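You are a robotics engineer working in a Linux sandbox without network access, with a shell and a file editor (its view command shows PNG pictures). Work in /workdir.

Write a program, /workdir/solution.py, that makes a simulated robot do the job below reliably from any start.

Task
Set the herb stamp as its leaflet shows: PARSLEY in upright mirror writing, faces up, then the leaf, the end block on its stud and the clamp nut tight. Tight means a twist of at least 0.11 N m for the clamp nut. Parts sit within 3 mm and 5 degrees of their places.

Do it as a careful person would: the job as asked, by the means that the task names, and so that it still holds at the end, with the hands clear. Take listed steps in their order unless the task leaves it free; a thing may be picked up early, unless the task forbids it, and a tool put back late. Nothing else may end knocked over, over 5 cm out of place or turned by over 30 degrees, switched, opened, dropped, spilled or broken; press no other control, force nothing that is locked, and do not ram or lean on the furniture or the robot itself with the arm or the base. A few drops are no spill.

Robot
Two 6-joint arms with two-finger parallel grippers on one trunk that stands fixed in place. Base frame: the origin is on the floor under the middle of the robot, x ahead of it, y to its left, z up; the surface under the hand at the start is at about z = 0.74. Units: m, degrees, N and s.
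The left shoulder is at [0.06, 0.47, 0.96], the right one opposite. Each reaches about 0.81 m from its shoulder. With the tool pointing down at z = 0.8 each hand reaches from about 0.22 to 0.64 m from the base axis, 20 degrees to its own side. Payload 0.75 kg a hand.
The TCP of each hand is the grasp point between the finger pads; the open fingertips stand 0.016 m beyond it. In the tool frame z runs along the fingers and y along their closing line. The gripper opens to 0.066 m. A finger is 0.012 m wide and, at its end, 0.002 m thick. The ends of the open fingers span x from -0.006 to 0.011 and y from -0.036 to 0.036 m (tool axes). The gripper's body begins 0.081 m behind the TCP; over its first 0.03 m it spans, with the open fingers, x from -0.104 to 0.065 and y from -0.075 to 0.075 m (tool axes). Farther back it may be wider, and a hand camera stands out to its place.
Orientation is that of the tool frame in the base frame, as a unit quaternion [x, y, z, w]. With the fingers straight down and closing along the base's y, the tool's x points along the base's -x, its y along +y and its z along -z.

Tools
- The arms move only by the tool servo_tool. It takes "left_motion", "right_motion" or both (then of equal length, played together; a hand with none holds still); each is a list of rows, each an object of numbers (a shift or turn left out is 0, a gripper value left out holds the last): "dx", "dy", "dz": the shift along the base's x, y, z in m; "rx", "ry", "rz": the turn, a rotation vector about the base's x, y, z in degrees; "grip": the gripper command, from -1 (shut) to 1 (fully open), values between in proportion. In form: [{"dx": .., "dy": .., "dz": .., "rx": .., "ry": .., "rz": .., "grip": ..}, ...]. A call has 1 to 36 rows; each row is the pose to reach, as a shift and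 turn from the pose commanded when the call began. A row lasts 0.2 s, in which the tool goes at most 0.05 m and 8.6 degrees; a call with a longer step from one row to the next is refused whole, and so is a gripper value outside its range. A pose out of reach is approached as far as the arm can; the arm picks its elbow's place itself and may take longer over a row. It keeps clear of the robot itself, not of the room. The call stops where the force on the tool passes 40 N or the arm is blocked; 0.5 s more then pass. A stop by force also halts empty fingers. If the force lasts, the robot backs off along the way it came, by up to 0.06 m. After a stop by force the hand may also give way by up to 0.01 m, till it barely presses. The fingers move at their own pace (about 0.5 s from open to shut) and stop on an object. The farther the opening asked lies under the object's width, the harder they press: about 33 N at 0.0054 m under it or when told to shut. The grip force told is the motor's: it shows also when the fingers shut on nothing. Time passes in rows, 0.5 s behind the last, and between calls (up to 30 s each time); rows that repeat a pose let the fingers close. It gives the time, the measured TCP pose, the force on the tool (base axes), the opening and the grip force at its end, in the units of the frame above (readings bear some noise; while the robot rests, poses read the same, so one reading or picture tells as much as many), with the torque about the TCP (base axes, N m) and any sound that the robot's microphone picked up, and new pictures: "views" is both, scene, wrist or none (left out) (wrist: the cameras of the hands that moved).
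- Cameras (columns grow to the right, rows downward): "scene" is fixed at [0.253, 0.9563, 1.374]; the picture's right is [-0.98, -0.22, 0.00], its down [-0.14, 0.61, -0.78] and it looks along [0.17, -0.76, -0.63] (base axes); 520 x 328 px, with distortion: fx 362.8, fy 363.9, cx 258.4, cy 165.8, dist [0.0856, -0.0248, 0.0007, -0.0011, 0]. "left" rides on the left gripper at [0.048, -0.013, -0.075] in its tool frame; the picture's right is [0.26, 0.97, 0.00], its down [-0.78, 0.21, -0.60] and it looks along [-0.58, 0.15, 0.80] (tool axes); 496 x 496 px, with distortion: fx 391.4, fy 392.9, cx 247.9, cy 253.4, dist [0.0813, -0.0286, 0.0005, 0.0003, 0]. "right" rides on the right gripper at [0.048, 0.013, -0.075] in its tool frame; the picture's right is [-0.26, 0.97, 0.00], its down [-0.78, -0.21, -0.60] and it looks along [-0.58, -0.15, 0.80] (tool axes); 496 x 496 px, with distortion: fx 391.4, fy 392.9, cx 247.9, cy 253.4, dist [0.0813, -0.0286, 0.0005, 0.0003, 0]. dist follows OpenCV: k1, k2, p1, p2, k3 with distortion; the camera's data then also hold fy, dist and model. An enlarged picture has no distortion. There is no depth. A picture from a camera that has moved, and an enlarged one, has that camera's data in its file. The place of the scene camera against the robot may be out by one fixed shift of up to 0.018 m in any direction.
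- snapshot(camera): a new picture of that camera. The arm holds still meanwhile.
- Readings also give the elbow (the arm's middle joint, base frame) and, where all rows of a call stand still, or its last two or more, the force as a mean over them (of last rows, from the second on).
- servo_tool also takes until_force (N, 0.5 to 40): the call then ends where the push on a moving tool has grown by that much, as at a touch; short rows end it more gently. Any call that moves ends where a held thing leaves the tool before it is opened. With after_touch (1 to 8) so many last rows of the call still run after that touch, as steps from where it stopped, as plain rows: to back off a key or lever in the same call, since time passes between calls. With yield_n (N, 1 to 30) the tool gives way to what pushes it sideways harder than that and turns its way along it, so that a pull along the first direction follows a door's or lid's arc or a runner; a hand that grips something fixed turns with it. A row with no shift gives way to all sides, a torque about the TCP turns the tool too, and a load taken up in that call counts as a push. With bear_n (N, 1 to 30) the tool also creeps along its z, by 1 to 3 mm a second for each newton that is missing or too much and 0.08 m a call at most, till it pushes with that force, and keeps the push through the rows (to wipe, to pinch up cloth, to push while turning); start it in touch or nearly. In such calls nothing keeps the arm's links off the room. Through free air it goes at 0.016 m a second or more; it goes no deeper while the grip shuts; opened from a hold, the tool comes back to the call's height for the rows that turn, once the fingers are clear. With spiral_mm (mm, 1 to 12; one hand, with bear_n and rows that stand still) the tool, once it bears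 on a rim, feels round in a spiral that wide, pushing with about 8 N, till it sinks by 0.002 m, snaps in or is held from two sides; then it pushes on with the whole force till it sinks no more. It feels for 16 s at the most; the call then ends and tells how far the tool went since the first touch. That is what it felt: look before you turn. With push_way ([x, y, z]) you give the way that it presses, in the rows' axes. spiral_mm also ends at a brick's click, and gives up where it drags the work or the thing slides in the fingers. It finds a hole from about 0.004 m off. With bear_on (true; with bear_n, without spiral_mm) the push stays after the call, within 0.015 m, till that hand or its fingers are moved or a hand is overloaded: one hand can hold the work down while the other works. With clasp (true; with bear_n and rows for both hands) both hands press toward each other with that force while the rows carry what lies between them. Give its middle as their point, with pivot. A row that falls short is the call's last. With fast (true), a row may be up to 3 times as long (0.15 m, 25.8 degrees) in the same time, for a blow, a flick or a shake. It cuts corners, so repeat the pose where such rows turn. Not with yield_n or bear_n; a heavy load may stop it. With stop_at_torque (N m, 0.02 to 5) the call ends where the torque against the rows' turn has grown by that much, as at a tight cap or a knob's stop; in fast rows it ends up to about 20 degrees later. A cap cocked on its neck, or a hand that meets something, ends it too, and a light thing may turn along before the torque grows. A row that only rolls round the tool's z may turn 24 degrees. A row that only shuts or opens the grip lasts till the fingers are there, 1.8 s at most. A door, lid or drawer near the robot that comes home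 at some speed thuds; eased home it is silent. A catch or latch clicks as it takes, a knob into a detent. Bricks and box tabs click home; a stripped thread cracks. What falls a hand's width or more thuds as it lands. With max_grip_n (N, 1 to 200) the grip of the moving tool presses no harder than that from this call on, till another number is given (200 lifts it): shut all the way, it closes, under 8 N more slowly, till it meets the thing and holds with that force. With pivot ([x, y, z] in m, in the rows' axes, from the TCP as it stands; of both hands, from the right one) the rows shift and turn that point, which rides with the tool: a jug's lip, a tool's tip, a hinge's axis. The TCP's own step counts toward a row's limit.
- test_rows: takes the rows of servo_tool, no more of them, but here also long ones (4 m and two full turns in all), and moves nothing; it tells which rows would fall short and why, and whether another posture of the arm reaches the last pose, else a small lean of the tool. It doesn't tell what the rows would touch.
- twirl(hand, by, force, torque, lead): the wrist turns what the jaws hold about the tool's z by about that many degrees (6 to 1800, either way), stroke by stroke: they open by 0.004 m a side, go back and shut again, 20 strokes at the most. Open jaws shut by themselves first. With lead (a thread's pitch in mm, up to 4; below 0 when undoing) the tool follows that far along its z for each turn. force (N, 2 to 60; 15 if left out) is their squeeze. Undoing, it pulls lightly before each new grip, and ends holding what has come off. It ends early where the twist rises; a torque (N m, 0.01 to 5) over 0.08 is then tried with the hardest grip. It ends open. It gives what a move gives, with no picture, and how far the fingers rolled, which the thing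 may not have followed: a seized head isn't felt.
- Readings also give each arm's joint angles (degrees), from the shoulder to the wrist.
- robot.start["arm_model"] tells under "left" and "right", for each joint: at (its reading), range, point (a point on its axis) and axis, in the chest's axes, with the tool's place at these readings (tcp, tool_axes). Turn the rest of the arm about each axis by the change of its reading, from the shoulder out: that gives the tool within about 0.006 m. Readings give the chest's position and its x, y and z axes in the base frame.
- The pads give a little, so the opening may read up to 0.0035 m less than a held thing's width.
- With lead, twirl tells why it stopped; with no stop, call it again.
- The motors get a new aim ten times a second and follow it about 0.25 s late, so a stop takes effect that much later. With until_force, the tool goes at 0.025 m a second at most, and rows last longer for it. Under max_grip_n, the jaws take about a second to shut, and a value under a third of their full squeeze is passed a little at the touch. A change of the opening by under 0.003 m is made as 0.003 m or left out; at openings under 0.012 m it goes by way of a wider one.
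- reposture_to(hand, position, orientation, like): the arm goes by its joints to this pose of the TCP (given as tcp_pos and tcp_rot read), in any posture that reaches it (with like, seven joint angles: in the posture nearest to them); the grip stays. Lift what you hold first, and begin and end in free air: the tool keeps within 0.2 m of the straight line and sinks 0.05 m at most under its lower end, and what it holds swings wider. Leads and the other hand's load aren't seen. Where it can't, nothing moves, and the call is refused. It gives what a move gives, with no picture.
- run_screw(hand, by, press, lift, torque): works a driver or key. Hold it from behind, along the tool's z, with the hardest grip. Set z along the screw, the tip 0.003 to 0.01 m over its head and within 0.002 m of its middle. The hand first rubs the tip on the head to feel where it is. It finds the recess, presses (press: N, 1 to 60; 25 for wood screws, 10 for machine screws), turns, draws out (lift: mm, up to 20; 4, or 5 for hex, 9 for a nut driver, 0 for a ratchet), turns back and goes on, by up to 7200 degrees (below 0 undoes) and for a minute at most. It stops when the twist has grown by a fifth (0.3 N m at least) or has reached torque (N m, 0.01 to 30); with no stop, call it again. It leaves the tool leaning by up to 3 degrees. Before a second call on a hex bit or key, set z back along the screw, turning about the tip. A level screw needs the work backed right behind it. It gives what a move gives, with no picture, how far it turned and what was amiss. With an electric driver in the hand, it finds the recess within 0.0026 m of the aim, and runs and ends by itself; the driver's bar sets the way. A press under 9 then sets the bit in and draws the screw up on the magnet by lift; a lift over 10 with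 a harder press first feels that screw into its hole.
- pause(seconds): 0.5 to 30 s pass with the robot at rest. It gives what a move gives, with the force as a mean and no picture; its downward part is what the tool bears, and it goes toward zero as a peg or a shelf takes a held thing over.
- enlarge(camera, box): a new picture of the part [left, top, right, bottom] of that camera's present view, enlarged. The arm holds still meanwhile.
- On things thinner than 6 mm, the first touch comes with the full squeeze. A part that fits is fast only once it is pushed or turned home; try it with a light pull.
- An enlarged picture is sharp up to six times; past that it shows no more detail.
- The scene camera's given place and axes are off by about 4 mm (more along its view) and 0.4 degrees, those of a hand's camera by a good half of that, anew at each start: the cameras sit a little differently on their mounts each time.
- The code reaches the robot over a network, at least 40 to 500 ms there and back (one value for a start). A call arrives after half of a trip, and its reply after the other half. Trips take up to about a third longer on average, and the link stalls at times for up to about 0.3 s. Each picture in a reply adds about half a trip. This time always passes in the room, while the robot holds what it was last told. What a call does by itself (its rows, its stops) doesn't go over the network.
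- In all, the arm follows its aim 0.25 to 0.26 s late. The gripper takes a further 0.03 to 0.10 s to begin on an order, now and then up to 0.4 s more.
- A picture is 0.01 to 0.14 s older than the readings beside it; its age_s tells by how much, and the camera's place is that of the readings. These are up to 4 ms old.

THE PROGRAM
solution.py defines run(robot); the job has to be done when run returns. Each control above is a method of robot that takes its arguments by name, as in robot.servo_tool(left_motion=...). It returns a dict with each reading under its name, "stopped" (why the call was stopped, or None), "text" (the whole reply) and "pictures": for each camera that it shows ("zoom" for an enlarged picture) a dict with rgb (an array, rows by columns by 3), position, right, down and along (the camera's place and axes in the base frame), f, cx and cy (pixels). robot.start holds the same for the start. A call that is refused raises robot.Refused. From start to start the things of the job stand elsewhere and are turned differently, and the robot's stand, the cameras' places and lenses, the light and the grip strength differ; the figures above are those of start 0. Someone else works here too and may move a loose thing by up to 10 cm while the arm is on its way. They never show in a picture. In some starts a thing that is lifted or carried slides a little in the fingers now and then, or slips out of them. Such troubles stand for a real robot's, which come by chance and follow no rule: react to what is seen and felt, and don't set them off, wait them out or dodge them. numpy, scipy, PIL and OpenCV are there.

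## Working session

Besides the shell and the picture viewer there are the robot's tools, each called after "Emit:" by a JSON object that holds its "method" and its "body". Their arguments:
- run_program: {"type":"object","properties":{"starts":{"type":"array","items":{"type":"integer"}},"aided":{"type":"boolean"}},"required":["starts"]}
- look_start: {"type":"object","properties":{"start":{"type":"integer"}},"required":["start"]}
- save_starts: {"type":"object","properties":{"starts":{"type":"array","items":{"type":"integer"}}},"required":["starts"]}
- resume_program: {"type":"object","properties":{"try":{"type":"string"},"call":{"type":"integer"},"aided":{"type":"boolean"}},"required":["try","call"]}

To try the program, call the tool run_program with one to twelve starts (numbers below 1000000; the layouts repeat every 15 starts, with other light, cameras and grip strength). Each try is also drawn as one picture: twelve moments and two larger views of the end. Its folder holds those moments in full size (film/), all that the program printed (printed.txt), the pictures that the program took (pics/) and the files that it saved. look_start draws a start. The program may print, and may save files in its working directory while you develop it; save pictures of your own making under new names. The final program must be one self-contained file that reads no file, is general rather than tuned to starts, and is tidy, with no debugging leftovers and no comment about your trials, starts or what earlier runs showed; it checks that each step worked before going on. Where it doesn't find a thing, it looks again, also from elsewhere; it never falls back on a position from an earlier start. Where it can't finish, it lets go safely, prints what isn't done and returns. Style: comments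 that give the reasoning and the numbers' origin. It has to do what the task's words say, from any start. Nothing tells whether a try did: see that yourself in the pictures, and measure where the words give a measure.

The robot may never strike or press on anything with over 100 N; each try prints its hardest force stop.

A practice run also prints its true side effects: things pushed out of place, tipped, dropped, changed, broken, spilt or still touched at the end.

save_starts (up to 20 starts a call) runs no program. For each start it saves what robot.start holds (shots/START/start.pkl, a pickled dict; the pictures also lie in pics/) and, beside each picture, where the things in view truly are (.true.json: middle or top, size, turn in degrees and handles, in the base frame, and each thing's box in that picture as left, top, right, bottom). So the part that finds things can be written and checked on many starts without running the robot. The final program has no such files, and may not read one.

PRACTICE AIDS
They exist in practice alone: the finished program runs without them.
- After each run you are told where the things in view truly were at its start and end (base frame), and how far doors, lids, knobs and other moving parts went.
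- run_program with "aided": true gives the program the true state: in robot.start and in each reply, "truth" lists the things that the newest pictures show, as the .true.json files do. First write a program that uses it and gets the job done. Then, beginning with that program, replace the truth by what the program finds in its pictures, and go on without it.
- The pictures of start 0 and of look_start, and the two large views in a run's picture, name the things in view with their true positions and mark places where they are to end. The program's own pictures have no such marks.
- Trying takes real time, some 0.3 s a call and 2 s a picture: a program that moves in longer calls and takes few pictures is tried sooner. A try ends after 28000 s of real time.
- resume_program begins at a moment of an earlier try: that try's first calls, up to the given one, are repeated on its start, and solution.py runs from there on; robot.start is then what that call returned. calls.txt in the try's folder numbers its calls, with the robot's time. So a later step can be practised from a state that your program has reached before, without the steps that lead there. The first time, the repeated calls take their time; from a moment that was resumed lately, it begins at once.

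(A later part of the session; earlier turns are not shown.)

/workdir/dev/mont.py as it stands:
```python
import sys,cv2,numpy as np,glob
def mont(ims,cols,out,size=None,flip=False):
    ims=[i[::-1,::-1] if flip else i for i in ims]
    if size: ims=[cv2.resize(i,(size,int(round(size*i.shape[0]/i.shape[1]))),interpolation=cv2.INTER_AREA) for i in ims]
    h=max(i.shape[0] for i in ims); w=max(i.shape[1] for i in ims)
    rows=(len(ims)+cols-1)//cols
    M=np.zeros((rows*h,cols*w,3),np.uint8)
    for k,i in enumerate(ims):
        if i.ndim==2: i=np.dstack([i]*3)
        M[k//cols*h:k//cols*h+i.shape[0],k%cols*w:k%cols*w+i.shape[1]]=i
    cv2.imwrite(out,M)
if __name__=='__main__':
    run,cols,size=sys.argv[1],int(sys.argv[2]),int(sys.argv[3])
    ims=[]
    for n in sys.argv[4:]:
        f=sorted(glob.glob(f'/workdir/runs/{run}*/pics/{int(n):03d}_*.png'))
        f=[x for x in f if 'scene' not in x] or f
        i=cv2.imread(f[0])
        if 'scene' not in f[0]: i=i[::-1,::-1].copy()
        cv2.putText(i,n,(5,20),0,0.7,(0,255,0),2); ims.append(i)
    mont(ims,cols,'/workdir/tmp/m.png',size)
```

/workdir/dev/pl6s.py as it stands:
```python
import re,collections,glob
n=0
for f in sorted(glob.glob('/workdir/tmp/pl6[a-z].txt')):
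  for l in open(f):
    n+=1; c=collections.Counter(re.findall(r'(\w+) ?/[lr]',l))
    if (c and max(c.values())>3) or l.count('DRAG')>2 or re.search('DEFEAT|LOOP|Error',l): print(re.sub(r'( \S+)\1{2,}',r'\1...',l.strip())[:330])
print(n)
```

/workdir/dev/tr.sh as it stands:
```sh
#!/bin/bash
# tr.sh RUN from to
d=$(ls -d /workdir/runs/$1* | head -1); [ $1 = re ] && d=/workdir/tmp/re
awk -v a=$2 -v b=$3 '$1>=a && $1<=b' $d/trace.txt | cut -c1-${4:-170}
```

```bash
cd /workdir; cat src/70_bench* ; cat src/90_job*
```

```text
# ---------------------------------------------------------------------------------------------
# What lies where on the table
# ---------------------------------------------------------------------------------------------

# A thing is looked for face up, on another of its sides, or propped against something.
STANDING, FALLEN, LEANING = range(3)


class Thing:
    """A thing and where it was last seen. level is the height that it stands on, and its doubt."""

    def __init__(self, shape, level=(TABLE, 0.5)):
        self.shape, self.name, self.level, self.pose = shape, shape.name, level, None
        # Its pose in the finished stamp, in the holder's axes, and how far it has stayed short of that.
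        self.corners, self.seat, self.short = corners(shape.low, shape.high), None, 0.0
        # A fallen block's glyph can't be read, so it is followed as a bare block.
        self.model, self.lost, self.in_place = shape, True, False

    def seen_at(self, fit):
        self.model, self.lost, pose = fit.shape, False, fit.pose
        if isinstance(fit.shape, Nut):
            pose = frame(turn(swing(EZ, pose[:3, 2])), pose[:3, 3])
        self.pose = settled(fit.shape, pose)

    @property
    def upright(self):
        return self.pose[2, 2] > 0.9

    @property
    def plumb(self):
        return self.pose[2, 2] > 0.99

    @property
    def middle(self):
        return middle_of(self.shape, self.pose)

    def box(self, margin=0.0):
        return apply(self.pose, corners(self.shape.low - margin, self.shape.high + margin))


class Floor:
    """Where the table is bare but for the known things: it is grey and has no sharp edges."""
    grid = Grid((200, -620), (880, 740), 0.5)

    def __init__(self, views, things):
        votes, voters = 0, 1e-6
        for view in views:
            hidden = np.zeros(self.grid.xy.shape[:2], np.float32)
            for thing in things:
                if view.shows(thing.box()).any():
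                    paint(hidden, self.grid.cells(view.on_level(view.project(thing.box(7)), TABLE)), 1)
            light = view.map("light")
            marked = np.abs(blur(light, 1.0) - blur(light, 3.0)) > 0.035
            marked |= np.abs(view.map("r-g")) + np.abs(view.map("g-b")) > 0.3
            marked = cv2.dilate((marked * cv2.erode(view.clear, disc(8))).astype(np.float32), disc(4))
            bare = (self.grid.lay(view, marked, TABLE) < 0.2) | (hidden > 0)
            weight = cv2.erode(shown_on(view, self.grid, TABLE), disc(4)) * (1 - 0.99 * hidden)
            votes, voters = votes + weight * bare, voters + weight
        # Smooth patches within a thing's outline are cut off from the table by that outline.
        bare = cv2.morphologyEx((votes / voters > 0.4).astype(np.uint8), cv2.MORPH_OPEN, disc(3))
        self.bare = np.zeros_like(bare)
        self.bare[tuple(max(blobs(bare), key=len).T[::-1])] = 1
        # Specks are streaks in the table's surface, or shadows.
        for pixels in blobs(1 - self.bare):
            if len(pixels) < 450 * self.grid.scale ** 2:
                self.bare[tuple(pixels.T[::-1])] = 1

    def heights(self, things):
        """How high each cell is built over. The board is the highest of the unnamed low things."""
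        heights = (1 - self.bare.astype(np.float32)) * 14
        for thing in sorted(things, key=lambda thing: thing.box()[:, 2].max()):
            paint(heights, self.grid.cells(thing.box()), thing.box()[:, 2].max() - TABLE)
        return heights

    def room(self, things):
        """How far each cell is from anything on the table."""
        free = (self.heights(things) == 0).astype(np.uint8)
        return cv2.distanceTransform(free, cv2.DIST_L2, 5) / self.grid.scale


def tilted(shape, pose, tilt):
    middle = middle_of(shape, pose)
    return frame(turn(tilt), middle) @ shift(*-middle) @ pose


def settled(shape, pose):
    """The pose, set level about its middle if the thing rests on a face, as it mostly does."""
    axis = np.argmax(np.abs(pose[2, :3]))
    tilt = swing(pose[:3, axis] * np.sign(pose[2, axis]), EZ)
    return pose if np.linalg.norm(tilt) > 10 and shape is not HOLDER else tilted(shape, pose, tilt)


def colour_merit(view, shape, pose):
    """Whether the shape covers the right stuff. A fallen block must also have no glyph on top,
    and stand out from what it lies on, as the letter board's pockets are of its size and colour."""
    box = apply(pose, corners(shape.low + 3, shape.high - 3))
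    shares = np.array(list(itertools.product((0.05, 1), repeat=4)))
    top = view.project(shares @ box[np.argsort(box[:, 2])[4:]] / shares.sum(1, keepdims=True) + 3 * EZ)
    stuff = view.map(shape.stuff)
    merit = ramp(sample(stuff, np.vstack([top, view.project(box)])).mean(), 0.15, 0.4)
    if shape is not BARE_BLOCK:
        return merit
    ring = view.project(apply(pose, corners(shape.low - 4, shape.high + 4)))
    ring = cv2.convexHull(ring.astype(np.float32))[:, 0]
    lighter = np.median(sample(view.map("light"), top)) - np.median(sample(view.map("light"), ring))
    stands_out = max(ramp(sample(stuff, ring).mean(), 0.8, 0.5), ramp(lighter, 0.1, 0.3))
    return merit * stands_out * ramp(sample(view.map("red"), top).mean(), 0.2, 0.08)


def with_face_at_red_end(view, pose):
    """Of a lying block's two ends, the face is at the one that shows red, else at the hidden one."""
    def redness(pose):
        relief = Grid((-6, -8), (6, 8), 1.0).points(Block.body + Block.relief - 0.5).reshape(-1, 3)
        hidden = behind_box(relief, apply(inverse(pose), view.eye), Block.low, (*Block.high[:2], Block.body))
        return (sample(view.map("red"), view.project(apply(pose, relief[~hidden]))) - 0.1).sum()

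    up = pose[2, :3]
    return max(pose, pose @ shift(z=Block.body / 2) @ frame(turn(180 * up)) @ shift(z=-Block.body / 2), key=redness)


def right_way_round(view, fit, screens=(), margin=0.0):
    """The holder, the end block, the leaf and the S look much the same when turned end for end.
    The fit is turned so if the evidence for that is greater by the margin."""
    if fit.shape.name not in ("holder", "end block", "leaf", "S"):
        return fit
    other = fit_shape(close_up(view, fit.shape, fit.pose), fit.shape, fit.pose @ frame(turn(180 * EZ)),
                      (2, 2, 2, 1, 1, 2), reach=3.0, screens=screens)
    gain = sum(other.evidence[k] - fit.evidence[k] for k in (GLYPH, HOLE, STUD))
    if isinstance(fit.shape, Block):
        gain += 5 * (face_likeness(view, fit.shape, other.pose) - face_likeness(view, fit.shape, fit.pose))
    return other if gain > margin else fit


class Bench:
    """The things of the job, the look-alikes near them, and how to tell each in a view."""
    # The blocks on the letter board stand in pockets, about 8 mm above the table.
    in_pockets = ("T", "F", "V", "B")
    good_merit = 0.68

    def __init__(self):
        self.reader = FaceReader()
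        self.blocks = {name: Thing(block, (TABLE + 8, 4.0) if name in self.in_pockets else (TABLE, 0.5))
                       for name, block in BLOCKS.items()}
        self.holder, self.end_block, self.nut = Thing(HOLDER), Thing(END_BLOCK), Thing(NUT)
        self.parts = [self.blocks[name] for name in (*"PARSLEY", "leaf")] + [self.end_block, self.nut]
        self.thumb_nuts, self.floor = [], None
        # Where each part belongs, in the holder's axes. The blocks close up from the far end.
        for k, block in enumerate(self.parts[:8]):
            block.seat = shift(HOLDER.channel_x1 - (2 * k + 1) * Block.high[0], 0, HOLDER.floor)
        self.end_block.seat = shift(HOLDER.stud_x - END_BLOCK.hole_x, 0, HOLDER.floor)
        self.nut.seat = shift(HOLDER.stud_x, 0, HOLDER.floor + END_BLOCK.high[2])

    def known(self, *but):
        things = [*self.blocks.values(), self.holder, self.end_block, self.nut, *self.thumb_nuts]
        return [thing for thing in things if thing.pose is not None and thing not in but]

    def standing(self, view):
        if view.blocks is None:
            view.blocks = [fit for fit in self.reader.standing_blocks(view) if fit.merit > 0.88]
        return view.blocks

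    def sightings(self, view, thing, near, radius, posture):
        """Fits of what may be the thing within radius of near, each with a merit from 0 to 1."""
        shape, taken = thing.shape, []
        if shape is HOLDER and posture != STANDING:
            return []
        if shape is HOLDER and self.parts[0].in_place:
            return self.filled_holders(view)
        if isinstance(shape, Block) and posture == STANDING:
            return [fit for fit in self.standing(view) if fit.shape is shape]
        if isinstance(shape, Block):
            taken += [middle_of(fit.shape, fit.pose) for fit in self.standing(view)]
            taken += [other.middle for other in self.known(thing, self.holder) if not other.lost]
            shape, ups = BARE_BLOCK, [EX, EY, -EZ]
        else:
            ups = [EZ] * (posture != FALLEN) + [EY] * (posture != STANDING and shape is END_BLOCK)
        poses = [pose for up in ups
                 for pose in search(view, shape, resting(shape, up), near, radius, 2 if posture == LEANING else 5, taken)]
        poses = [pose for pose in poses if middle_of(shape, pose)[0] > STAND[0] + 10]
        if shape is NUT and self.end_block.in_place and posture != FALLEN:
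            poses += [self.holder.pose @ shift(z=z) @ thing.seat for z in (3, 10)]
        if isinstance(shape, Nut):
            others = [other for other in (self.nut, *self.thumb_nuts) if other is not thing]
            poses = [pose for pose in poses if all(flat_distance(pose[:3, 3], other.middle) > 30 for other in others)]
        if posture == LEANING:
            tilts = [turn(EZ * yaw) @ (angle, 0, 0) for angle in (13, 27) for yaw in range(0, 360, 60)]
            poses = [tilted(shape, pose, tilt) for pose in poses for tilt in tilts]
        return [fit for pose in poses if (fit := self.examine(view, shape, pose)).merit > self.good_merit]

    def filled_holders(self, view):
        """A holder with blocks in it no longer looks like one, but they tell where it is."""
        found = []
        for fit in self.standing(view):
            block = self.blocks[fit.shape.name]
            if block.in_place:
                pose = settled(HOLDER, fit.pose @ inverse(block.seat))
                found.append(track(view, HOLDER, pose, (6, 6, 3, 1, 1, 4), 8, self.screens(self.holder, pose)))
                found[-1].merit = found[-1].support * ramp(found[-1].seen, 0.1, 0.3)
        return found

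    def examine(self, view, shape, pose):
        """Fits a shape that the search has proposed, and judges it."""
        patch, far = close_up(view, shape, pose), np.linalg.norm(pose[:3, 3] - view.eye)
        slack = (0.1 * far,) * 3 + (2, 2, 10)
        fit = fit_shape(patch, shape, pose, slack, reach=5.0 + 2.0 * (far < 200))
        if fit.support > 0.4:
            fit = right_way_round(view, fit)
        # A thing of another size comes out at a wrong height, by a share of its distance.
        fit.raised = (middle_of(shape, fit.pose) - middle_of(shape, pose))[2] / far
        fit.merit = (fit.support * colour_merit(patch, shape, fit.pose) * ramp(fit.seen, 0.3, 0.55)
                     * ramp(fit.raised, 0.25, 0.12) * ramp(fit.raised, -0.09, -0.05))
        if shape is BARE_BLOCK and abs(pose[2, 2]) < 0.5:
            fit.pose = with_face_at_red_end(patch, fit.pose)
        elif shape is BARE_BLOCK:
            # A block seldom comes to stand on its glyph, and a lying one looks much like that.
            fit.merit *= 0.88
        return fit

    def find(self, thing, views, near, radius, postures=(STANDING, FALLEN)):
        """Sets the thing's pose from the best sighting in the views, and tells if there was one."""
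        for posture in postures:
            groups = []
            for view in views:
                for fit in self.sightings(view, thing, near, radius, posture):
                    fit.view = view
                    group = next((g for g in groups if flat_distance(g[0].pose[:3, 3], fit.pose[:3, 3]) < 28), None)
                    groups.append([fit]) if group is None else group.append(fit)
            groups = [(self.weigh(thing, group), group) for group in groups]
            weight, group = max(groups, key=lambda pair: pair[0], default=(0, None))
            if weight > self.good_merit:
                self.note(thing, max(group, key=lambda fit: fit.merit * (1 + fit.seen)))
                return True
        return False

    def weigh(self, thing, group):
        weight = max(fit.merit for fit in group) + 0.03 * (len({fit.view for fit in group}) - 1)
        if thing is self.nut:
            # The thumb nuts are wider and taller, so they seem 3 to 9 % nearer than they are.
            weight -= 0.2 * ramp(np.median([fit.raised for fit in group]), 0.02, 0.08)
        return weight

    def note(self, thing, fit):
        thing.seen_at(fit)
        for part in self.parts:
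            if part.in_place:
                part.pose = self.holder.pose @ part.seat

    def at_holder(self, thing, margin):
        """Whether some of the thing is over the holder, or within the margin of it."""
        if thing is self.holder or thing.pose is None or self.holder.pose is None:
            return False
        spots = apply(inverse(self.holder.pose), np.vstack([thing.box(), thing.middle]))
        return (np.abs(spots[:, :2]) < HOLDER.high[:2] + margin).all(1).any()

    def screens(self, thing, holder_pose=None):
        """What may hide some of the holder, or of a thing close to it."""
        if thing is not self.holder and not self.at_holder(thing, 25):
            return []
        pose = self.holder.pose if holder_pose is None else holder_pose
        others = [part for part in self.parts if part is not thing and not part.lost and self.at_holder(part, 0)]
        boxes = WALLS * (thing is not self.holder) + [STUD_IN_HOLE] * (thing is self.end_block)
        return ([(part.shape, pose @ part.seat if part.in_place else part.pose) for part in others]
                + [(box, pose) for box in boxes])

    def follow(self, view, thing, radius, screens=()):
        """Brings the pose of a thing up to date that is expected within radius of where it was."""
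        screens = [*screens, *self.screens(thing)]
        fit = track(view, thing.model, thing.pose, (radius, radius, radius / 2, 1, 1, radius / 2), radius, screens)
        if fit.support > 0.5 and not (thing is self.holder and self.parts[0].in_place):
            fit = right_way_round(view, fit, screens, 0.15)
        if thing.model is BARE_BLOCK:
            # From close by, it may turn out to rest on another side than it seemed to.
            others = self.sightings(view, thing, thing.middle, radius + 8, FALLEN)
            fit = max([other for other in others if other.merit > fit.support + 0.1],
                      key=lambda other: other.merit, default=fit)
        if fit.borne_out:
< truncated lines 279-550 >
...      holder, (_, grasp, path, in_the_way) = self.bench.holder, self.planner.dragging(self.setter)
        if grasp is None:
            raise Defeat("the holder is out of reach")
        for part in in_the_way:
            self.ferry(part, [apply(pose, (x, 0, 0))[:2] for pose in path for x in range(-100, 101, 20)])
        self.take(holder, grasp)
        hand, rise = grasp.hand, shift(z=holder.pose[2, 3] - path[0][2, 3] + 0.5)
        self.checked = False
        hand.go(*[rise @ pose @ inverse(hand.hold) for pose in path[2::2]], pace=10)
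        self.let_go(hand)
        self.watch(hand, holder, 12)

    def inspect(self):
        """Looks over the stamp. A part that isn't seen in its place is looked at from elsewhere."""
        hand, bench, views = self.setter, self.bench, []
        # A covered part can't be seen, and is kept where it was seen before.
        doubtful = [part for part in bench.parts if part.in_place and not bench.covered(part)]
        for x, radius in ((-55, 12), (-100, 5), (20, 5)):
            lookout = bench.holder.pose @ tool((x, 0, 105), 0)
            if hand.spare(lookout) > 1.5:
                self.travel(hand, lookout, FULL_OPENING)
                views.append(hand.look())
                self.watch(hand, bench.holder, radius, views[-1])
                doubtful = [part for part in doubtful if not bench.sits(views[-1], part)]
                if not doubtful:
                    break
        self.checked = True
        if doubtful:
            # Whatever was set after it has to come out again.
            for part in bench.parts[bench.parts.index(doubtful[0]):]:
                part.in_place = False
            for part in doubtful:
                part.lost = not any(bench.follow(view, part, 8) for view in views)
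            raise Trouble(f"the {doubtful[0].name} is not in its place")

    # --- Putting parts in. Poses are the held part's, in the holder's axes. ---

    def hold_at(self, *places, **options):
        hand = self.setter
        hand.go(*[self.bench.holder.pose @ place @ inverse(hand.hold) for place in places], **options)
        return self.held_at()

    def held_at(self):
        return (inverse(self.bench.holder.pose) @ self.setter.pose @ self.setter.hold)[:3, 3]

    def watch_holder(self, radius):
        """Part and holder are measured in the same picture, so the arm's errors drop out."""
        hand, bench = self.setter, self.bench
        view = self.look_at_held(hand)
        self.watch_again(hand, bench.holder, radius, view)
        if isinstance(hand.held.shape, Block) and not bench.follow_row(view, radius, hand.screens):
            raise Trouble("the row is not where it was")

    def line_up(self, place, tolerance):
        """Carries the held part over the holder and lowers it to that pose."""
        hand, holder = self.setter, self.bench.holder
        self.travel(hand, hand.raised(holder.pose @ place @ inverse(hand.hold)))
        self.watch_holder(8)
        if angle_between(hand.hold[:3, 2], -EZ) > (6 if hand.held.shape is NUT else 14):
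            raise Trouble(f"the {hand.held.name} has turned in the fingers")
        self.hold_at(place, pace=12)
        self.watch_holder(3)
        hand.close_in(holder.pose @ place @ inverse(hand.hold), tolerance)

    def set_block(self, block):
        """The channel leaves 0.4 mm a side, less than the arm is sure of. So the block goes in
        aslant: its low edge first, then sideways against the wall, then upright. That is done
        7 mm short of its place; it is then slid up against the row."""
        def place(x, y, z, roll=0):
            return block.seat @ frame(turn(EX * roll), (x, y, z))

        depth = HOLDER.rim - HOLDER.floor
        self.line_up(place(-7, 1.8, depth + 4, 9), (2.5, 1.2, 2.0))
        for sweep in (2.0, 4.0):
            self.hold_at(place(-7, 1.8, depth + 2, 9), place(-7, 1.8, depth - 1.8, 9), pace=3, touching=True)
            self.hold_at(place(-7, -sweep, depth - 2.5, 9), place(-7, -sweep, 3, 4), place(-7, 0, 0.5),
                         pace=2, touching=True)
            self.look_at_held(self.setter)
            if self.held_at()[2] < HOLDER.floor + depth / 2:
                break
        else:
            raise Trouble(f"the {block.name} stays on the rim")
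        # Across its own line the arm pushes with only 0.35 N per mm, and a wall's rub holds the
        # block back. So it is wagged, and aimed ever farther till it has closed up the row.
        short = np.inf
        for beyond in (2, 4, 7, 11, 15):
            wag = [place(beyond, y, 2) for y in (1, -1, 0)]
            before, short = short, block.seat[0, 3] - self.hold_at(*wag, pace=2, touching=True)[0]
            if short < 0.2 or before - 0.3 < short < 1:
                break
        # A pressed row is a spring, which would throw the block over as the fingers open. In easing
        # off, the arm goes about 0.5 mm farther than it is told.
        self.hold_at(*[place(0.5, y, 0.5) for y in (0.7, -0.7, 0)], pace=2, touching=True)

    def set_on_stud(self, part):
        """The hole leaves under a millimetre. If the part lands on the stud's top, it is rubbed
        round on it in growing circles, pressed by the arm's springiness, till it sinks."""
        entry = shift(*part.seat[:2, 3], HOLDER.stud_top)
        self.line_up(shift(z=3) @ entry, (0.8, 0.8, 2.0))
        pressed = shift(z=-4.5) @ entry
        for radius in (0, 1.0, 1.6, 2.4, 3.2):
            circle = [shift(*turn(EZ * angle) @ (radius, 0, 0)) @ pressed for angle in range(0, 361, 45) if radius]
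            miss = self.hold_at(*circle, pressed, pace=0.9 if radius else 2, touching=True) - entry[:3, 3]
            # The nut sinks 3 mm before its thread begins.
            if miss[2] < -1.8:
                return
            pressed = shift(*np.clip(-miss[:2], -2.5, 2.5)) @ pressed
        raise Trouble(f"the {part.name} doesn't go on the stud")

    def set_end_block(self, part):
        """It is let down till the fingertips meet the rim; the stud guides it the rest of the way."""
        self.set_on_stud(part)
        for twists in ((0,), (2, -2, 0), (4, -4, 0)):
            places = [shift(z=2.5) @ part.seat @ frame(turn(EZ * twist)) for twist in twists]
            if self.hold_at(*places, pace=3, touching=True)[2] < HOLDER.rim - 1:
                return
        # The row may be too long, so its last block is set and pushed up once more.
        self.bench.blocks["leaf"].in_place = False
        raise Trouble("the end block stays on the rim")

    def set_part(self, part, grasp):
        hand = self.setter
        self.take(part, grasp)
        self.checked = False
        if part.shape is NUT:
            # It is round, so it can go on with the camera looking along the holder.
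            hand.hold[:3, :3] = DOWN
            self.set_on_stud(part)
            # The rubbing has left the joints strained, and the hand would creep up or down.
            hand.go(shift(z=-1) @ hand.pose)
            part.pose, hand.held = shift(*apply(hand.pose, hand.hold[:3, 3])), None
            self.tighten()
            return
        (self.set_end_block if part.shape is END_BLOCK else self.set_block)(part)
        self.let_go(hand)
        part.in_place = True

    # --- The nut ---

    def grip_nut(self):
        """Takes the nut on its stud in line with the last joint, the fingertips 5 mm over the end block."""
        hand, nut, holder = self.setter, self.bench.nut, self.bench.holder
        self.watch(hand, nut, 5)
        if not self.bench.on_stud(nut):
            raise Trouble("the clamp nut is off its stud")
        # Each stroke drags the holder a little, and the nut tells by how much.
        drag = (nut.pose - holder.pose @ nut.seat)[:2, 3]
        self.bench.note(holder, Fit(HOLDER, shift(*drag) @ holder.pose))
        height = (holder.pose @ nut.seat)[2, 3] + 5 + TIP_NEAR[2]
        target = tool((*nut.pose[:2, 3], height), yaw_of(hand.pose)) @ shift(x=-1)
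        hand.close_in(target, (1.3, 2.0, 1.8))
        hand.shut()
        if hand.opening < 2 * NUT.radius - 5:
            raise Trouble("the fingers missed the clamp nut")

    def run_down(self):
        """Turns the nut to its seat, which takes 6.4 turns. The fingers open only a little between
        the strokes, so that they pass the leaf."""
        hand, nut = self.setter, self.bench.nut
        for _ in range(12):
            # A stroke brings it down by 1.1 mm, and its height is seen to about 2 mm. Near its seat
            # the stop is set finer, as a weak grip slips round the flutes at 0.15 N m.
            near_seat = (inverse(self.bench.holder.pose @ nut.seat) @ nut.pose)[2, 3] < 3.5
            if hand.roll(self.stroke_end, sink=2.0, stop_at_torque=0.1 if near_seat else 0.15):
                if hand.empty:
                    raise Trouble("the fingers have lost the clamp nut")
                if near_seat:
                    return
                hand.roll(-self.stroke_end, sink=-2.0)
                raise Trouble("the clamp nut bound before it was down, and has been turned back")
            hand.grip(self.nut_opening)
            hand.roll(-self.stroke_end, sink=-2.0)
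            self.grip_nut()
        raise Trouble("the clamp nut doesn't meet its seat")

    def twist_home(self):
        """After a stop the wrist turns back a little, so the last twist is made in small steps and
        measured. It is given up at the first slip, which would work the nut out of the fingers."""
        hand, readings, width = self.setter, [], self.setter.opening
        self.twists.append(0.0)
        for _ in range(8):
            roll = hand.backward(hand.command)[5] + 1.5
            if roll > JOINT_HIGH[5] or hand.roll(roll) or hand.opening < width - 0.6:
                return
            # One reading may be off by 0.04 N m, so three are averaged.
            readings.append(hand.twist - self.joint_twist)
            twist = sum(readings[-3:]) / 3
            gain = twist - self.twists[-1]
            self.twists[-1] += max(gain, 0)
            if twist > 0.22 or gain < (0.005 if self.tight else -0.025):
                return

    @property
    def tight(self):
        """The aim is to pass the task's 0.11 N m by a good margin. If the grip is too weak for
        that in several tries, the reading's noise will do as a margin."""
        return max(self.twists, default=0) > max(0.165 - 0.01 * len(self.twists), 0.13)

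    def tighten(self):
        """Begins with the nut in the fingers, on its stud."""
        self.checked = False
        if len(self.twists) > 10:
            raise Defeat(f"the clamp nut takes only {max(self.twists):.2f} N m in this grip")
        if self.twists:
            self.twist_home()
        # A nut that turns freely takes 0.025 N m.
        if not self.twists or self.twists[-1] < 0.06 and not self.tight:
            self.run_down()
            self.twist_home()
        # The nut has twelve flutes, and the fingers hold twice as well before a ridge as behind it.
        # They have slipped by some 7 degrees, so the next grip is half a flute on from this one.
        self.next_yaw = yaw_of(self.setter.pose) - 8
        self.setter.back_off(self.nut_opening)
        self.bench.nut.in_place = self.tight

    def tighten_again(self):
        hand, nut = self.setter, self.bench.nut
        yaw = self.next_yaw + 30 * round((heading(self.bench.holder.pose[:3, 0]) - self.next_yaw) / 30)
        self.travel(hand, backed(tool(nut.middle, yaw), HOVER), self.nut_opening)
        self.watch(hand, nut, 8)
        hand.go(tool(nut.middle + 14 * EZ, yaw_of(hand.pose)), pace=12)
        self.grip_nut()
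        self.tighten()

    # --- The whole ---

    def step(self):
        """Does the next thing that is to be done, and tells whether there was any."""
        bench = self.bench
        lost = next((thing for thing in (bench.holder, *bench.parts) if thing.lost), None)
        part = next((part for part in bench.parts if not part.in_place), None)
        if lost:
            self.seek(lost)
        elif self.setter is None:
            self.choose_setter()
        elif self.awkward(self.setter) > (10 if part is bench.parts[0] else 30):
            self.bring_holder()
        elif not self.checked:
            self.inspect()
        elif part is None:
            return False
        elif bench.on_stud(bench.nut):
            if part is not bench.nut:
                raise Defeat(f"the nut is on, but the {part.name} is not in its place")
            self.tighten_again()
        elif stray := bench.stray(part):
            self.ferry(stray)
        elif grasp := self.planner.setting_grasp(part, self.setter):
            self.set_part(part, grasp)
        else:
            self.ferry(part)
        return True

    def recover(self):
        """Empties the hands and takes them up from the table."""
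        self.checked = False
        for hand in self.hands:
            thing = hand.held
            if thing and hand.empty:
                thing.pose, thing.lost, hand.held = hand.pose @ hand.hold, True, None
                # It may still hang by an edge, and would then be carried off.
                hand.grip(20)
            elif thing is self.bench.holder:
                self.let_go(hand)
                thing.lost = True
            elif thing:
                end = self.planner.ferrying(thing, self.setter, held=hand.grasp)[1]
                self.put_down(hand, thing.pose if end is None else end @ hand.grasp.hold)
            if apply(hand.pose, TIP_FAR)[2] < CARRY - 15:
                hand.back_off(min(max(hand.opening, 24) + 14, FULL_OPENING))

    def work(self):
        """Without mishaps the job takes about 35 steps."""
        troubles = 0
        for _ in range(100):
            try:
                if troubles:
                    self.recover()
                if self.bench.floor is None:
                    self.survey(HIGH, MOST)
                elif not self.step():
                    return
                troubles = 0
            except Trouble as trouble:
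                print("Trouble:", trouble)
                troubles += 1
                if troubles > 7 or sum(hand.bumps for hand in self.hands) > 4:
                    raise Defeat(str(trouble)) from trouble
        raise Defeat("too much went wrong")

    def withdraw(self):
        for _ in range(3):
            try:
                self.recover()
                for hand in self.hands:
                    self.park(hand)
                return
            except Trouble as trouble:
                print("Trouble:", trouble)


def run(robot):
    job = Job(robot)
    try:
        job.work()
        print(f"The stamp is set, and the clamp nut took a twist of {max(job.twists):.2f} N m.")
    except Defeat as defeat:
        print(f"Not done, as {defeat}. Still to be set:",
              ", ".join(part.name for part in job.bench.parts if not part.in_place))
    job.withdraw()
```

```bash
cd /workdir; pkill -f pl6.py; cd dev; python pl6s.py | tail -5; cd ..; sed -n 275,342p src/70_bench.py; sed -n 1,215p src/90_job.py
```

```text
1000 left P/l0> end /l0> DRAG(r l-10 a0 115mm 12deg awk 115>0) +P +A +R S/l-25> +S DEFEAT the L is out of reach t14
192
            others = self.sightings(view, thing, thing.middle, radius + 8, FALLEN)
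            fit = max([other for other in others if other.merit > fit.support + 0.1],
                      key=lambda other: other.merit, default=fit)
        if fit.borne_out:
            self.note(thing, fit)
            return True
        return self.find(thing, [view], thing.middle, 120) or self.find(thing, [view], thing.middle, 20, (LEANING,))

    def error(self, view, part, radius, screens=()):
        """The part's pose in the axes of its seat, or None if the view doesn't show it there."""
        seat = self.holder.pose @ part.seat
        slack = (0.5, 0.5, 3, 0.5, 0.5, 0.5) if part is self.nut else (radius, radius, 0.3, 0.5, 0.5, 3)
        fit = track(view, part.shape, seat, slack, radius + 1, [*screens, *self.screens(part)])
        # In the row, little of a block's outline shows, but its glyph does.
        there = (face_likeness(view, part.shape, fit.pose, screens) > 0.6 if isinstance(part.shape, Block)
                 else fit.borne_out)
        return inverse(seat) @ fit.pose if there else None

    def sits(self, view, part):
        """Whether the view shows the part in its place. The channel itself keeps a part's turn
        within 4 degrees, and the nut can be off only by its height. Along the row the picture
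        may be 2.5 mm out, but the end block fits only if the gaps add up to under 3 mm."""
        if (error := self.error(view, part, 3)) is None:
            return False
        x, y, z = error[:3, 3]
        part.short = -x
        return abs(x) < 4.5 and max(abs(y), z) < 2.3 and abs(heading(error[:3, 0])) < 6

    def follow_row(self, view, radius, screens):
        """From over the channel the holder's ends are hidden, so its place along its length is
        taken from the last block in sight. Tells whether that block is there."""
        for block in self.parts[7::-1]:
            if block.in_place and (seen_edges(view, block.shape, block.pose, 1.0, screens)[0][:, 9] == GLYPH).sum() > 35:
                if (error := self.error(view, block, radius, screens)) is None:
                    return False
                gaps = max(block.short - self.parts[0].short, 0)
                self.note(self.holder, Fit(HOLDER, self.holder.pose @ shift(x=error[0, 3] + gaps)))
                break
        return True

    def over_stud(self, nut):
        place = apply(inverse(self.holder.pose), nut.pose[:3, 3])
        return flat_distance(place, nut.seat[:3, 3]) < 8 and HOLDER.rim < place[2] < HOLDER.stud_top + 1

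    def on_stud(self, nut):
        return self.over_stud(nut) and nut.plumb

    def covered(self, part):
        """Whether another part lies on it."""
        return any(flat_distance(other.middle, part.middle) < 25 and other.middle[2] > part.middle[2] + 10
                   for other in self.parts if not other.lost)

    def stray(self, due):
        """A part, other than the one that is due, that lies in the holder or so close to it that
        the fingers would meet it. Those that were set last come out first."""
        return next((part for part in self.parts[::-1]
                     if part is not due and not part.in_place and self.at_holder(part, 8)), None)

    def find_thumb_nuts(self, views):
        """Once the clamp nut is known, the other nuts are noted, lest they be taken for it later."""
        for other in [Thing(THUMB_NUT) for _ in range(3)]:
            if self.nut.lost or not self.find(other, views, MIDDLE, MOST, (STANDING,)):
                return
            self.thumb_nuts.append(other)

    def note_thumb_nut(self, pose):
        self.thumb_nuts.append(Thing(THUMB_NUT))
        self.thumb_nuts[-1].seen_at(Fit(THUMB_NUT, shift(*pose[:2, 3], TABLE)))


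# ---------------------------------------------------------------------------------------------
# Looking about, and handling things
# ---------------------------------------------------------------------------------------------

class Worker:
    def __init__(self, robot):
        self.hands = [Hand(robot, side) for side in ("left", "right")]
        self.bench, self.calibration = Bench(), Calibration(self.hands)
        self.planner = Planner(self.bench, self.hands)
        # By how much the pads give, as read on the last block.
        self.give = 1.0

    def park(self, hand):
        """Takes the hand out of the other's way and out of its sight."""
        place = tool((260, np.sign(hand.shoulder[1]) * 600, HIGH), 0)
        if np.linalg.norm(hand.pose[:3, 3] - place[:3, 3]) > 40:
            hand.travel(place)

    def travel(self, hand, target, opening=None):
        for other in self.hands:
            if other is not hand:
                self.park(other)
        hand.travel(target, opening)

    def look_over(self, near, radius, height, hands=None):
        """Pictures that together show the table within radius of that point."""
        shots = []
        for hand, pose in self.planner.lookouts(near, radius, height, hands or self.hands):
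            self.travel(hand, pose, FULL_OPENING)
            shots.append((hand, hand.shoot()))
        return shots

    def calibrate(self, shots):
        for hand, shot in shots:
            view = hand.develop(shot)
            for fit in self.bench.standing(view):
                self.calibration.add(view, fit, self.bench.blocks[fit.shape.name])
        if shots and self.calibration.sightings:
            self.calibration.solve()

    def more_landmarks(self, hand):
        """A hand that has seen too few blocks to know its tilt also looks at the nearest ones."""
        places = sorted(self.calibration.places.values(), key=lambda place: flat_distance(place, hand.shoulder))
        if not places or np.diag(hand.offset_doubt)[3:5].max() < 0.9 ** 2:
            return []
        return self.look_over(np.mean(places[:4], axis=0), 190, HIGH, [hand])

    def survey(self, height, radius):
        """Finds everything on the table. The first time, it also calibrates cameras and arms."""
        bench, shots = self.bench, self.look_over(MIDDLE, radius, height)
        if bench.floor is None:
            for hand in self.hands:
                hand.calibrate_camera([shot for taker, shot in shots if taker is hand])
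            self.calibrate(shots)
            for hand in self.hands:
                self.calibrate(self.more_landmarks(hand))
        views = [hand.develop(shot) for hand, shot in shots]
        for name in bench.in_pockets:
            bench.find(bench.blocks[name], views, MIDDLE, radius, (STANDING,))
        loose = [thing for thing in (bench.holder, *bench.parts) if not thing.in_place]
        # All that stands is found first, so that none of it is taken for something fallen.
        loose = [thing for thing in loose if not bench.find(thing, views, MIDDLE, radius, (STANDING,))]
        for thing in loose:
            thing.lost = True
        # Fallen blocks look alike, so one that was seen lying keeps its name while it lies there.
        for thing in loose:
            if thing.pose is not None and not thing.upright:
                bench.find(thing, views, thing.middle, 30, (FALLEN,))
        for thing in loose:
            # Much can pass for a fallen thing, so one is believed only as far off as it can have tumbled.
            if thing.lost:
                bench.find(thing, views, *((MIDDLE, radius) if thing.pose is None else (thing.middle, 280)), (FALLEN,))
        if bench.floor is None:
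            bench.find_thumb_nuts(views)
        bench.floor = Floor(views, bench.known())

    def seek(self, thing):
        """Looks for a thing round where it was, and then all over the table."""
        print("Looking for the", thing.name)
        views, postures = [], (STANDING, FALLEN)
        for radius, height in ((130, HIGH - 25), (200, HIGH)) * (thing.pose is not None):
            views += [hand.develop(shot) for hand, shot in self.look_over(thing.middle, radius, height)]
            if self.bench.find(thing, views, thing.middle, radius, postures):
                return
            postures = (STANDING, FALLEN, LEANING)
        for height, radius in ((HIGH - 25, MOST), (HIGH + 15, WHOLE)):
            self.survey(height, radius)
            if not thing.lost:
                return
        raise Defeat(f"the {thing.name} is nowhere to be seen")

    def watch(self, hand, thing, radius, view=None):
        """Looks at the thing from where the hand is."""
        view = view or hand.look()
        if not self.bench.follow(view, thing, radius, hand.screens):
            thing.lost = True
            raise Trouble(f"the {thing.name} is not where it was")

    def watch_again(self, hand, thing, radius, view=None):
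        """The same, for a move that was planned on the thing's being within radius of its place."""
        before = thing.pose
        self.watch(hand, thing, radius, view)
        if np.linalg.norm(apply(before, thing.corners) - thing.box(), axis=1).max() > 2 * radius:
            raise Trouble(f"the {thing.name} lies otherwise than it seemed to")

    def take(self, thing, grasp):
        hand = grasp.hand
        self.planner.failed.append(grasp.pose(thing))
        self.travel(hand, backed(grasp.pose(thing), HOVER), grasp.opening)
        self.watch_again(hand, thing, 12)
        hand.go(backed(grasp.pose(thing), 30), grasp.pose(thing), pace=12)
        self.watch_again(hand, thing, 5)
        hand.close_in(grasp.pose(thing), (6 if thing.shape is HOLDER else 1.6, 2.5, 2.0))
        hand.shut()
        give = grasp.width - hand.opening
        if not -3.0 < give < 3.8:
            raise Trouble(f"the fingers missed the {thing.name}")
        if isinstance(thing.shape, Block):
            self.give = give
        # Across its flutes, the clamp nut is up to 0.9 mm narrower; a thumb nut is 2 mm wider than it.
        if thing.shape is NUT and give < self.give - 0.7 and not self.bench.at_holder(thing, 8):
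            self.bench.note_thumb_nut(thing.pose)
            thing.lost = True
            raise Trouble("that was a thumb nut")
        self.planner.failed.pop()
        # The fingers have turned the thing square and pushed it into the middle.
        place = apply(inverse(hand.pose), thing.pose[:3, 3]) * (1, 0, 1) + grasp.hold[:3, 3] * EY
        hand.held, hand.hold, hand.grasp = thing, frame(grasp.hold[:3, :3], place), grasp

    def look_at_held(self, hand):
        """Measures how the thing sits in the fingers, where it may have slid by some millimetres.
        If the picture doesn't tell, the last measure stands."""
        thing, view = hand.held, hand.look()
        if hand.empty:
            raise Trouble(f"the {thing.name} has slipped out")
        axes = np.kron(np.eye(2), hand.pose[:3, :3])
        slack = axes @ np.diag(np.square([4, 0.7, 4, 0.7, 5, 0.7])) @ axes.T
        fit = track(view, thing.model, hand.pose @ hand.hold, slack, 8)
        if fit.borne_out:
            hand.hold = inverse(hand.pose) @ fit.pose
        return view

    def let_go(self, hand):
        """The arm is first aimed at where it is, so that it doesn't spring on as the fingers open."""
        hand.move(hand.pose)
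        thing, hand.held = hand.held, None
        thing.pose = settled(thing.shape, hand.pose @ hand.hold)
        hand.back_off(hand.grasp.opening)

    def put_down(self, hand, place):
        thing, planned = hand.held, place @ inverse(hand.hold)
        self.travel(hand, hand.raised(planned))
        self.look_at_held(hand)
        place = standing_at(thing.shape, planned @ hand.hold, middle_of(thing.shape, place)[:2])
        # The arm's height is known to within 8 mm. The lowest thing that can be in the way is 12 mm high.
        hand.go(shift(z=-3) @ place @ inverse(hand.hold), pace=10)
        if (hand.pose @ hand.hold)[2, 3] - place[2, 3] > 10:
            self.planner.taken.append(place[:2, 3])
            raise Trouble(f"something lies where the {thing.name} was to go")
        self.let_go(hand)
        if thing.model is BARE_BLOCK:
            # Only now can its glyph be read, and that from above.
            thing.lost = True
        else:
            self.watch(hand, thing, 8)


# ---------------------------------------------------------------------------------------------
# The job
# ---------------------------------------------------------------------------------------------

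class Job(Worker):
    # The nut's strokes use the last joint's range, but for 10 degrees at each end.
    stroke_end, nut_opening = JOINT_HIGH[5] - 10, 2 * NUT.radius + 12
    # What the last joint's own friction adds to a twist's reading, as read with open fingers.
    joint_twist = 0.035

    def __init__(self, robot):
        super().__init__(robot)
        # The hand that sets, and whether the stamp has been looked over since it was last touched.
        self.setter, self.checked = None, False
        # The twist that the nut took in each grip since it met its seat, and the yaw for the next grip.
        self.twists, self.next_yaw = [], 0.0

    def awkward(self, hand):
        return awkwardness(hand, self.bench.holder.pose[:2, 3], heading(self.bench.holder.pose[:3, 0]))

    def choose_setter(self):
        """The hand that does the setting is the one for which the least has to be moved."""
        def toil(hand):
            drag = self.planner.dragging(hand)[0] if self.awkward(hand) > 0 else 0
            return 0.4 * drag + 100 * sum(beyond_reach(hand, part.middle[:2]) > 25 for part in self.bench.parts)
        self.setter = min(self.hands, key=toil)

    def ferry(self, thing, keep_off=()):
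        """Brings a part to a free spot, upright and turned so that the setter can take it."""
        grasp, end = self.planner.ferrying(thing, self.setter, keep_off)
        if grasp is None:
            raise Defeat(f"the {thing.name} is out of reach")
        self.checked &= not self.bench.at_holder(thing, 8)
        self.take(thing, grasp)
        self.put_down(grasp.hand, end @ grasp.hold)

    def bring_holder(self):
        """The holder is too heavy to lift at arm's length, so it is drawn over the table."""
        holder, (_, grasp, path, in_the_way) = self.bench.holder, self.planner.dragging(self.setter)
        if grasp is None:
            raise Defeat("the holder is out of reach")
        for part in in_the_way:
            self.ferry(part, [apply(pose, (x, 0, 0))[:2] for pose in path for x in range(-100, 101, 20)])
        self.take(holder, grasp)
        hand, rise = grasp.hand, shift(z=holder.pose[2, 3] - path[0][2, 3] + 0.5)
        self.checked = False
```

```bash
cd /workdir; cat dev/ctx.py; cat runs/050_start232/printed.txt | head; wc -l runs/050_start232/trace.txt; bash dev/tr.sh 050_start232 0 80 170
```

```text
"""helpers: replay a run up to a call, keeping the job and all views"""
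import glob,sys,pickle,os,io,contextlib
sys.path.insert(0,'/workdir/dev')
exec(compile(''.join(open(f).read() for f in sorted(glob.glob('/workdir/src/[0-9]*.py')))+open('/workdir/dev/trailer.py').read(),'/workdir/solution.py','exec'))
from mont import mont
from builtins import print as say
def load(run): return pickle.load(open(glob.glob('/workdir/runs/%s*'%run)[0]+'/log.pkl','rb'))
class Fake:
    Refused=RuntimeError
    def __init__(s,start): s.start=start
def shots_of(L,hands):
    out={}
    for i,(n,k,r) in enumerate(L):
        for h in hands:
            if n=='servo_tool' and h.side in r.get('pictures',{}):
                h.read(r); rgb=r['pictures'][h.side]['rgb'].astype(np.float32)
                out[i]=(h,(np.clip(cv2.remap(rgb,*h.straighten,cv2.INTER_CUBIC),0,255),h.joints,h.opening))
    return out
def prepared(run):
    """job with calibrated hands, and a function for the view of each call"""
    L=load(run); _D.update(out=open(os.devnull,'w'),dir='/workdir/tmp/re'); _D['rec']=type('R',(),dict(log=[0],truth={}))()
    job=Job(Fake(L[0][2])); S=shots_of(L,job.hands); f='/workdir/tmp/cal_%s.pkl'%run
    first=[i for i in S if S[i][0].forward(S[i][1][1])[2,3]>940]; first=[i for k,i in enumerate(first) if i==sorted(S)[k]]
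    if os.path.exists(f):
        for h,v in zip(job.hands,pickle.load(open(f,'rb'))): h.mount,h.gains,h.offsets=v
    else:
        for h in job.hands: h.calibrate_camera([S[i][1] for i in first if S[i][0] is h])
        job.calibrate([S[i] for i in first]); pickle.dump([(h.mount,h.gains,h.offsets) for h in job.hands],open(f,'wb'))
    return job,L,first,lambda i:S[i][0].develop(S[i][1])
def truth_at(L,i):
    T={}
    for n,k,r in L[:i+1]:
        for t in r.get('truth') or []: T[t['name']]=t
    return T
def drawn(view,fit,tag='',screens=()):
    _overlay(view,fit,screens,'x'); im=cv2.imread('/workdir/tmp/re/fits/x.jpg'); cv2.putText(im,tag,(4,50),0,0.9,(0,255,255),2); return im
fmt=_fmt; D=_D
Not done, as the S is nowhere to be seen. Still to be set: S, L, E, Y, leaf, end block, clamp nut
calls 412 sim 1309 real 984 cpu 307
529 runs/050_start232/trace.txt
   0  survey 980.00 610.00
   0   look_over [520.  90. 740.] 610.00 980.00
   1     renewed left [286.5 34.9 1058.2|y-0.3 l1.4] 2.70
   3     move l [260.0 600.0 980.0|y-0.0 l0.0] off [-0.2  0.8  1.1] F [1.2 0.  0.5] w66.1
   4     renewed right [450.7 -351.9 988.5|y0.2 l1.6] 12.50
   5     move r [571.0 -174.9 980.0|y55.0 l10.0] off [-0.9  1.1 -0.8] F [-1.4 -0.5 -1.1] w66.1
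   7     move r [246.4 -247.7 980.0|y75.0 l20.0] off [-0.9  0.4  0.4] F [ 0.2 -0.1  0.7] w66.1
   9     move r [441.1 -249.9 980.0|y30.0 l20.0] off [ 0.2  0.3 -0.8] F [2.1 0.5 0.3] w66.1
  11     move r [542.6 -384.8 980.0|y10.0 l20.0] off [-0.5  0.2 -0.3] F [-0.2 -0.3  0.3] w66.1
  13     move r [296.4 -428.2 980.0|y10.0 l20.0] off [-0. -1. -1.] F [ 1.3 -0.2 -1. ] w66.1
  15     move r [260.0 -600.0 980.0|y-0.0 l0.0] off [0.9 0.4 1.4] F [2.2 0.  0.4] w66.1
  17     move l [375.0 94.7 980.0|y-50.0 l20.0] off [ 0.6  1.2 -0.1] F [ 1.8 -2.7  0. ] w66.1
  19     move l [310.7 171.3 980.0|y-25.0 l20.0] off [ 0.1 -0.9 -0.2] F [-0.1 -0.5 -0.6] w66.1
  21     move l [246.4 247.9 980.0|y-100.0 l20.0] off [0.6 0.  0.6] F [ 0.1 -0.9 -0.3] w66.1
  23     move l [520.4 302.5 980.0|y-45.0 l20.0] off [0.1 0.6 1.8] F [-1.7  1.4 -0.3] w66.1
  25     move l [444.1 402.4 980.0|y15.0 l20.0] off [ 0.4  0.3 -0.6] F [ 2.2 -0.5 -0.4] w66.1
  27     move l [296.4 428.4 980.0|y-10.0 l20.0] off [-0.7  0.5  0.6] F [-1.  -0.3  0.5] w66.1
  29     move l [300.0 470.1 980.0|y50.0 l20.0] off [ 0.1 -0.6  0.2] F [0.7 1.  0.3] w66.1
  31     move l [550.0 470.1 980.0|y-25.0 l20.0] off [-1.2 -1.1  0.2] F [-4.1  0.4 -1.2] w66.1
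  33     move l [500.0 470.1 980.0|y25.0 l20.0] off [ 0.6 -0.4 -0.1] F [-0.2 -0.4 -1.1] w66.1
  35     move l [542.6 555.2 980.0|y-15.0 l20.0] off [-0.3  0.6 -0.6] F [-1.5 -1.  -1.7] w66.1
  36    offsets left [-0.2 -0.2  0.1  0.8  0.3  0.2] [0.6 0.4 0.6 0.5 0.8 0.8]
  36    offsets right [ 0.1 -0.1  0.1 -1.7 -1.  -1.6] [0.5 0.5 0.7 0.4 0.6 0.4]
  36   more_landmarks left
  36    offsets left [-0.2 -0.2  0.1  0.8  0.3  0.2] [0.6 0.4 0.6 0.5 0.8 0.8]
  36    offsets right [ 0.1 -0.1  0.1 -1.7 -1.  -1.6] [0.5 0.5 0.7 0.4 0.6 0.4]
  36   more_landmarks right
  36    offsets left [-0.2 -0.2  0.1  0.8  0.3  0.2] [0.6 0.4 0.6 0.5 0.8 0.8]
  36    offsets right [ 0.1 -0.1  0.1 -1.7 -1.  -1.6] [0.5 0.5 0.7 0.4 0.6 0.4]
  36  holder [ 573.8 -292.8  743.2] y82 up1.0 true [ 564 -290  758] y82 t0
  36  P [ 583.3 -136.2  754.6] y0 up1.0 true [ 579 -133  755] y1 t0
  36  A [ 527.3 -145.   755.2] y-93 up1.0 true [ 523 -143  755] y-93 t0
  36  R [ 476.4 -218.   752.5] y-145 up1.0 true [ 473 -216  755] y-145 t0
  36  S None  true [471 164 751] y70 t90
  36  L [452.  -77.  757.6] y-5 up1.0 true [449 -77 755] y-6 t0
  36  E [ 335.1 -142.4  753.3] y55 up1.0 true [ 331 -143  755] y56 t0
  36  Y [ 385.  -125.   752.4] y-44 up1.0 true [ 380 -125  755] y-43 t0
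  36  leaf [653.4 210.1 755.6] y134 up1.0 true [651 208 755] y134 t0
  36  end block [ 431.  -375.8  748.3] y28 up1.0 true [ 429 -374  748] y29 t0
  36  clamp nut [ 441.4 -309.3  745.2] y0 up1.0 true [ 436 -308  746] y119 t0
  36  seek S
  36   PRINT Looking for the S
  36    survey 955.00 610.00
  36     look_over [520.  90. 740.] 610.00 955.00
  37       move l [260.0 600.0 980.0|y-0.0 l0.0] off [0.2 0.  1.7] F [-1.   0.6  0.4] w66.1
  39       move r [280.0 -88.8 955.0|y60.0 l20.0] off [-0.3 -1.7 -0.9] F [ 0.1 -2.  -0.7] w66.1
  41       move r [435.4 -154.9 955.0|y40.0 l20.0] off [-1.1 -0.1 -1. ] F [-1.9 -1.5 -0.7] w66.1
  43       move r [246.4 -247.7 955.0|y75.0 l20.0] off [-0.8  0.3  0.4] F [ 0.1 -0.4  0.1] w66.1
  45       move r [354.4 -299.9 955.0|y30.0 l20.0] off [-0.2 -0.2 -1. ] F [ 0.1 -0.2 -1.3] w66.1
  47       move r [520.4 -302.3 955.0|y45.0 l20.0] off [-1.1 -0.2  3.1] F [-5.4 -2.1 -2. ] w66.1
  49       move r [542.6 -384.8 955.0|y35.0 l20.0] off [-0.   0.2 -1.8] F [3.4 0.3 0.1] w66.1
  51       move r [285.5 -387.8 955.0|y-5.0 l20.0] off [ 0.5  0.4 -0.2] F [ 2.1  0.7 -0.1] w66.1
  53       move r [550.0 -469.9 955.0|y-0.0 l20.0] off [-0.3  0.1 -0.5] F [-1.   0.1 -0.7] w66.1
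  55       move r [260.0 -600.0 980.0|y-0.0 l0.0] off [-1.2 -0.7  0.8] F [ 0.2 -0.9 -0.5] w66.1
  57       move l [358.8 219.4 955.0|y-15.0 l20.0] off [-0.5 -0.2 -0.2] F [-1.1  0.9 -0.6] w66.1
  59       move l [246.4 247.9 955.0|y-75.0 l20.0] off [ 0.3 -0.5 -0.3] F [ 0.3 -0.6 -0.6] w66.1
  61       move l [520.4 302.5 955.0|y-45.0 l20.0] off [ 1.6 -0.3 -0.6] F [ 2.8 -1.4  0.8] w66.1
  63       move l [500.0 470.1 955.0|y-25.0 l20.0] off [-1.   0.3 -0. ] F [ 0.1 -0.9 -0.8] w66.1
  65       move l [300.0 470.1 955.0|y-25.0 l20.0] off [-0.   0.4  1.1] F [ 0.7  0.1 -0.2] w66.1
  67       move l [550.0 470.1 955.0|y-25.0 l20.0] off [0.8 0.4 1. ] F [ 3.2 -0.6  0.4] w66.1
  69       move l [296.4 511.8 955.0|y10.0 l20.0] off [ 0.1 -1.7  0.7] F [ 0.5 -1.  -0.3] w66.1
  71       move l [493.3 546.5 955.0|y10.0 l20.0] off [-0.9  0.9 -0.7] F [2.3 0.2 0.5] w66.1
  73       move l [542.6 555.2 955.0|y-15.0 l20.0] off [-0.7 -0.9  0.4] F [-3.3 -0.2 -0.9] w66.1
  74    holder [ 567.9 -293.2  746.9] y83 up1.0 true [ 564 -290  758] y82 t0
  74    P [ 584.3 -136.4  752. ] y2 up1.0 true [ 579 -133  755] y1 t0
  74    A [ 527.1 -145.2  753.2] y-92 up1.0 true [ 523 -143  755] y-93 t0
  74    R [ 476.4 -219.   751.7] y-145 up1.0 true [ 473 -216  755] y-145 t0
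  74    S [254.6 401.6 782.9] y-10 up-0.0 true [471 164 751] y70 t90
  74    L [453.  -78.7 755. ] y-7 up1.0 true [449 -77 755] y-6 t0
  74    E [ 335.1 -143.2  754.6] y54 up1.0 true [ 331 -143  755] y56 t0
  74    Y [ 382.6 -126.4  753.4] y-43 up1.0 true [ 380 -125  755] y-43 t0
  74    leaf [654.9 209.2 752.4] y136 up1.0 true [651 208 755] y134 t0
  74    end block [ 432.7 -375.7  747.9] y28 up1.0 true [ 429 -374  748] y29 t0
  74    clamp nut [ 439.1 -309.6  744.9] y0 up1.0 true [ 436 -308  746] y119 t0
  74  found S [257.3 416.2 782.9|90.0 0.0 -10.4] true [471 164 751] y70 t90
  74 choose_setter
  74 bring_holder
  74  take holder grasp(right w38 lean0 skew0 along0 cost0)
  75    move l [260.0 600.0 980.0|y-0.0 l0.0] off [0.9 0.1 0.8] F [ 0.4 -0.1 -0.7] w66.1
  77    move r [568.0 -292.7 812.9|y82.6 l0.0] off [-4.1  1.3 -1.6] F [-1.6 -1.1 -0.6] w56.0
  78    track holder sup 0.94 seen 0.59 d [-1.5 -0.3 1.8|-0.1 -0.7 -0.8] -> [568.1 -294.6 740.7|-0.1 -0.7 81.7]
  78    seen holder [ 568.  -294.7  748.7] y81.7 true [ 564 -290  758] y82 t0
  79    move r [568.1 -294.2 759.7|y81.7 l0.0] off [-1.2 -0.2 -2.1] F [ 2.   1.  -0.3] w56.0
  80    track holder sup 0.95 seen 0.62 d [-0.3 -0.0 -0.2|0.2 -0.6 -0.1] -> [568.0 -295.0 740.5|0.2 -0.6 81.6]
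  80    seen holder [ 568.  -295.1  748.5] y81.6 true [ 564 -290  758] y82 t0
```

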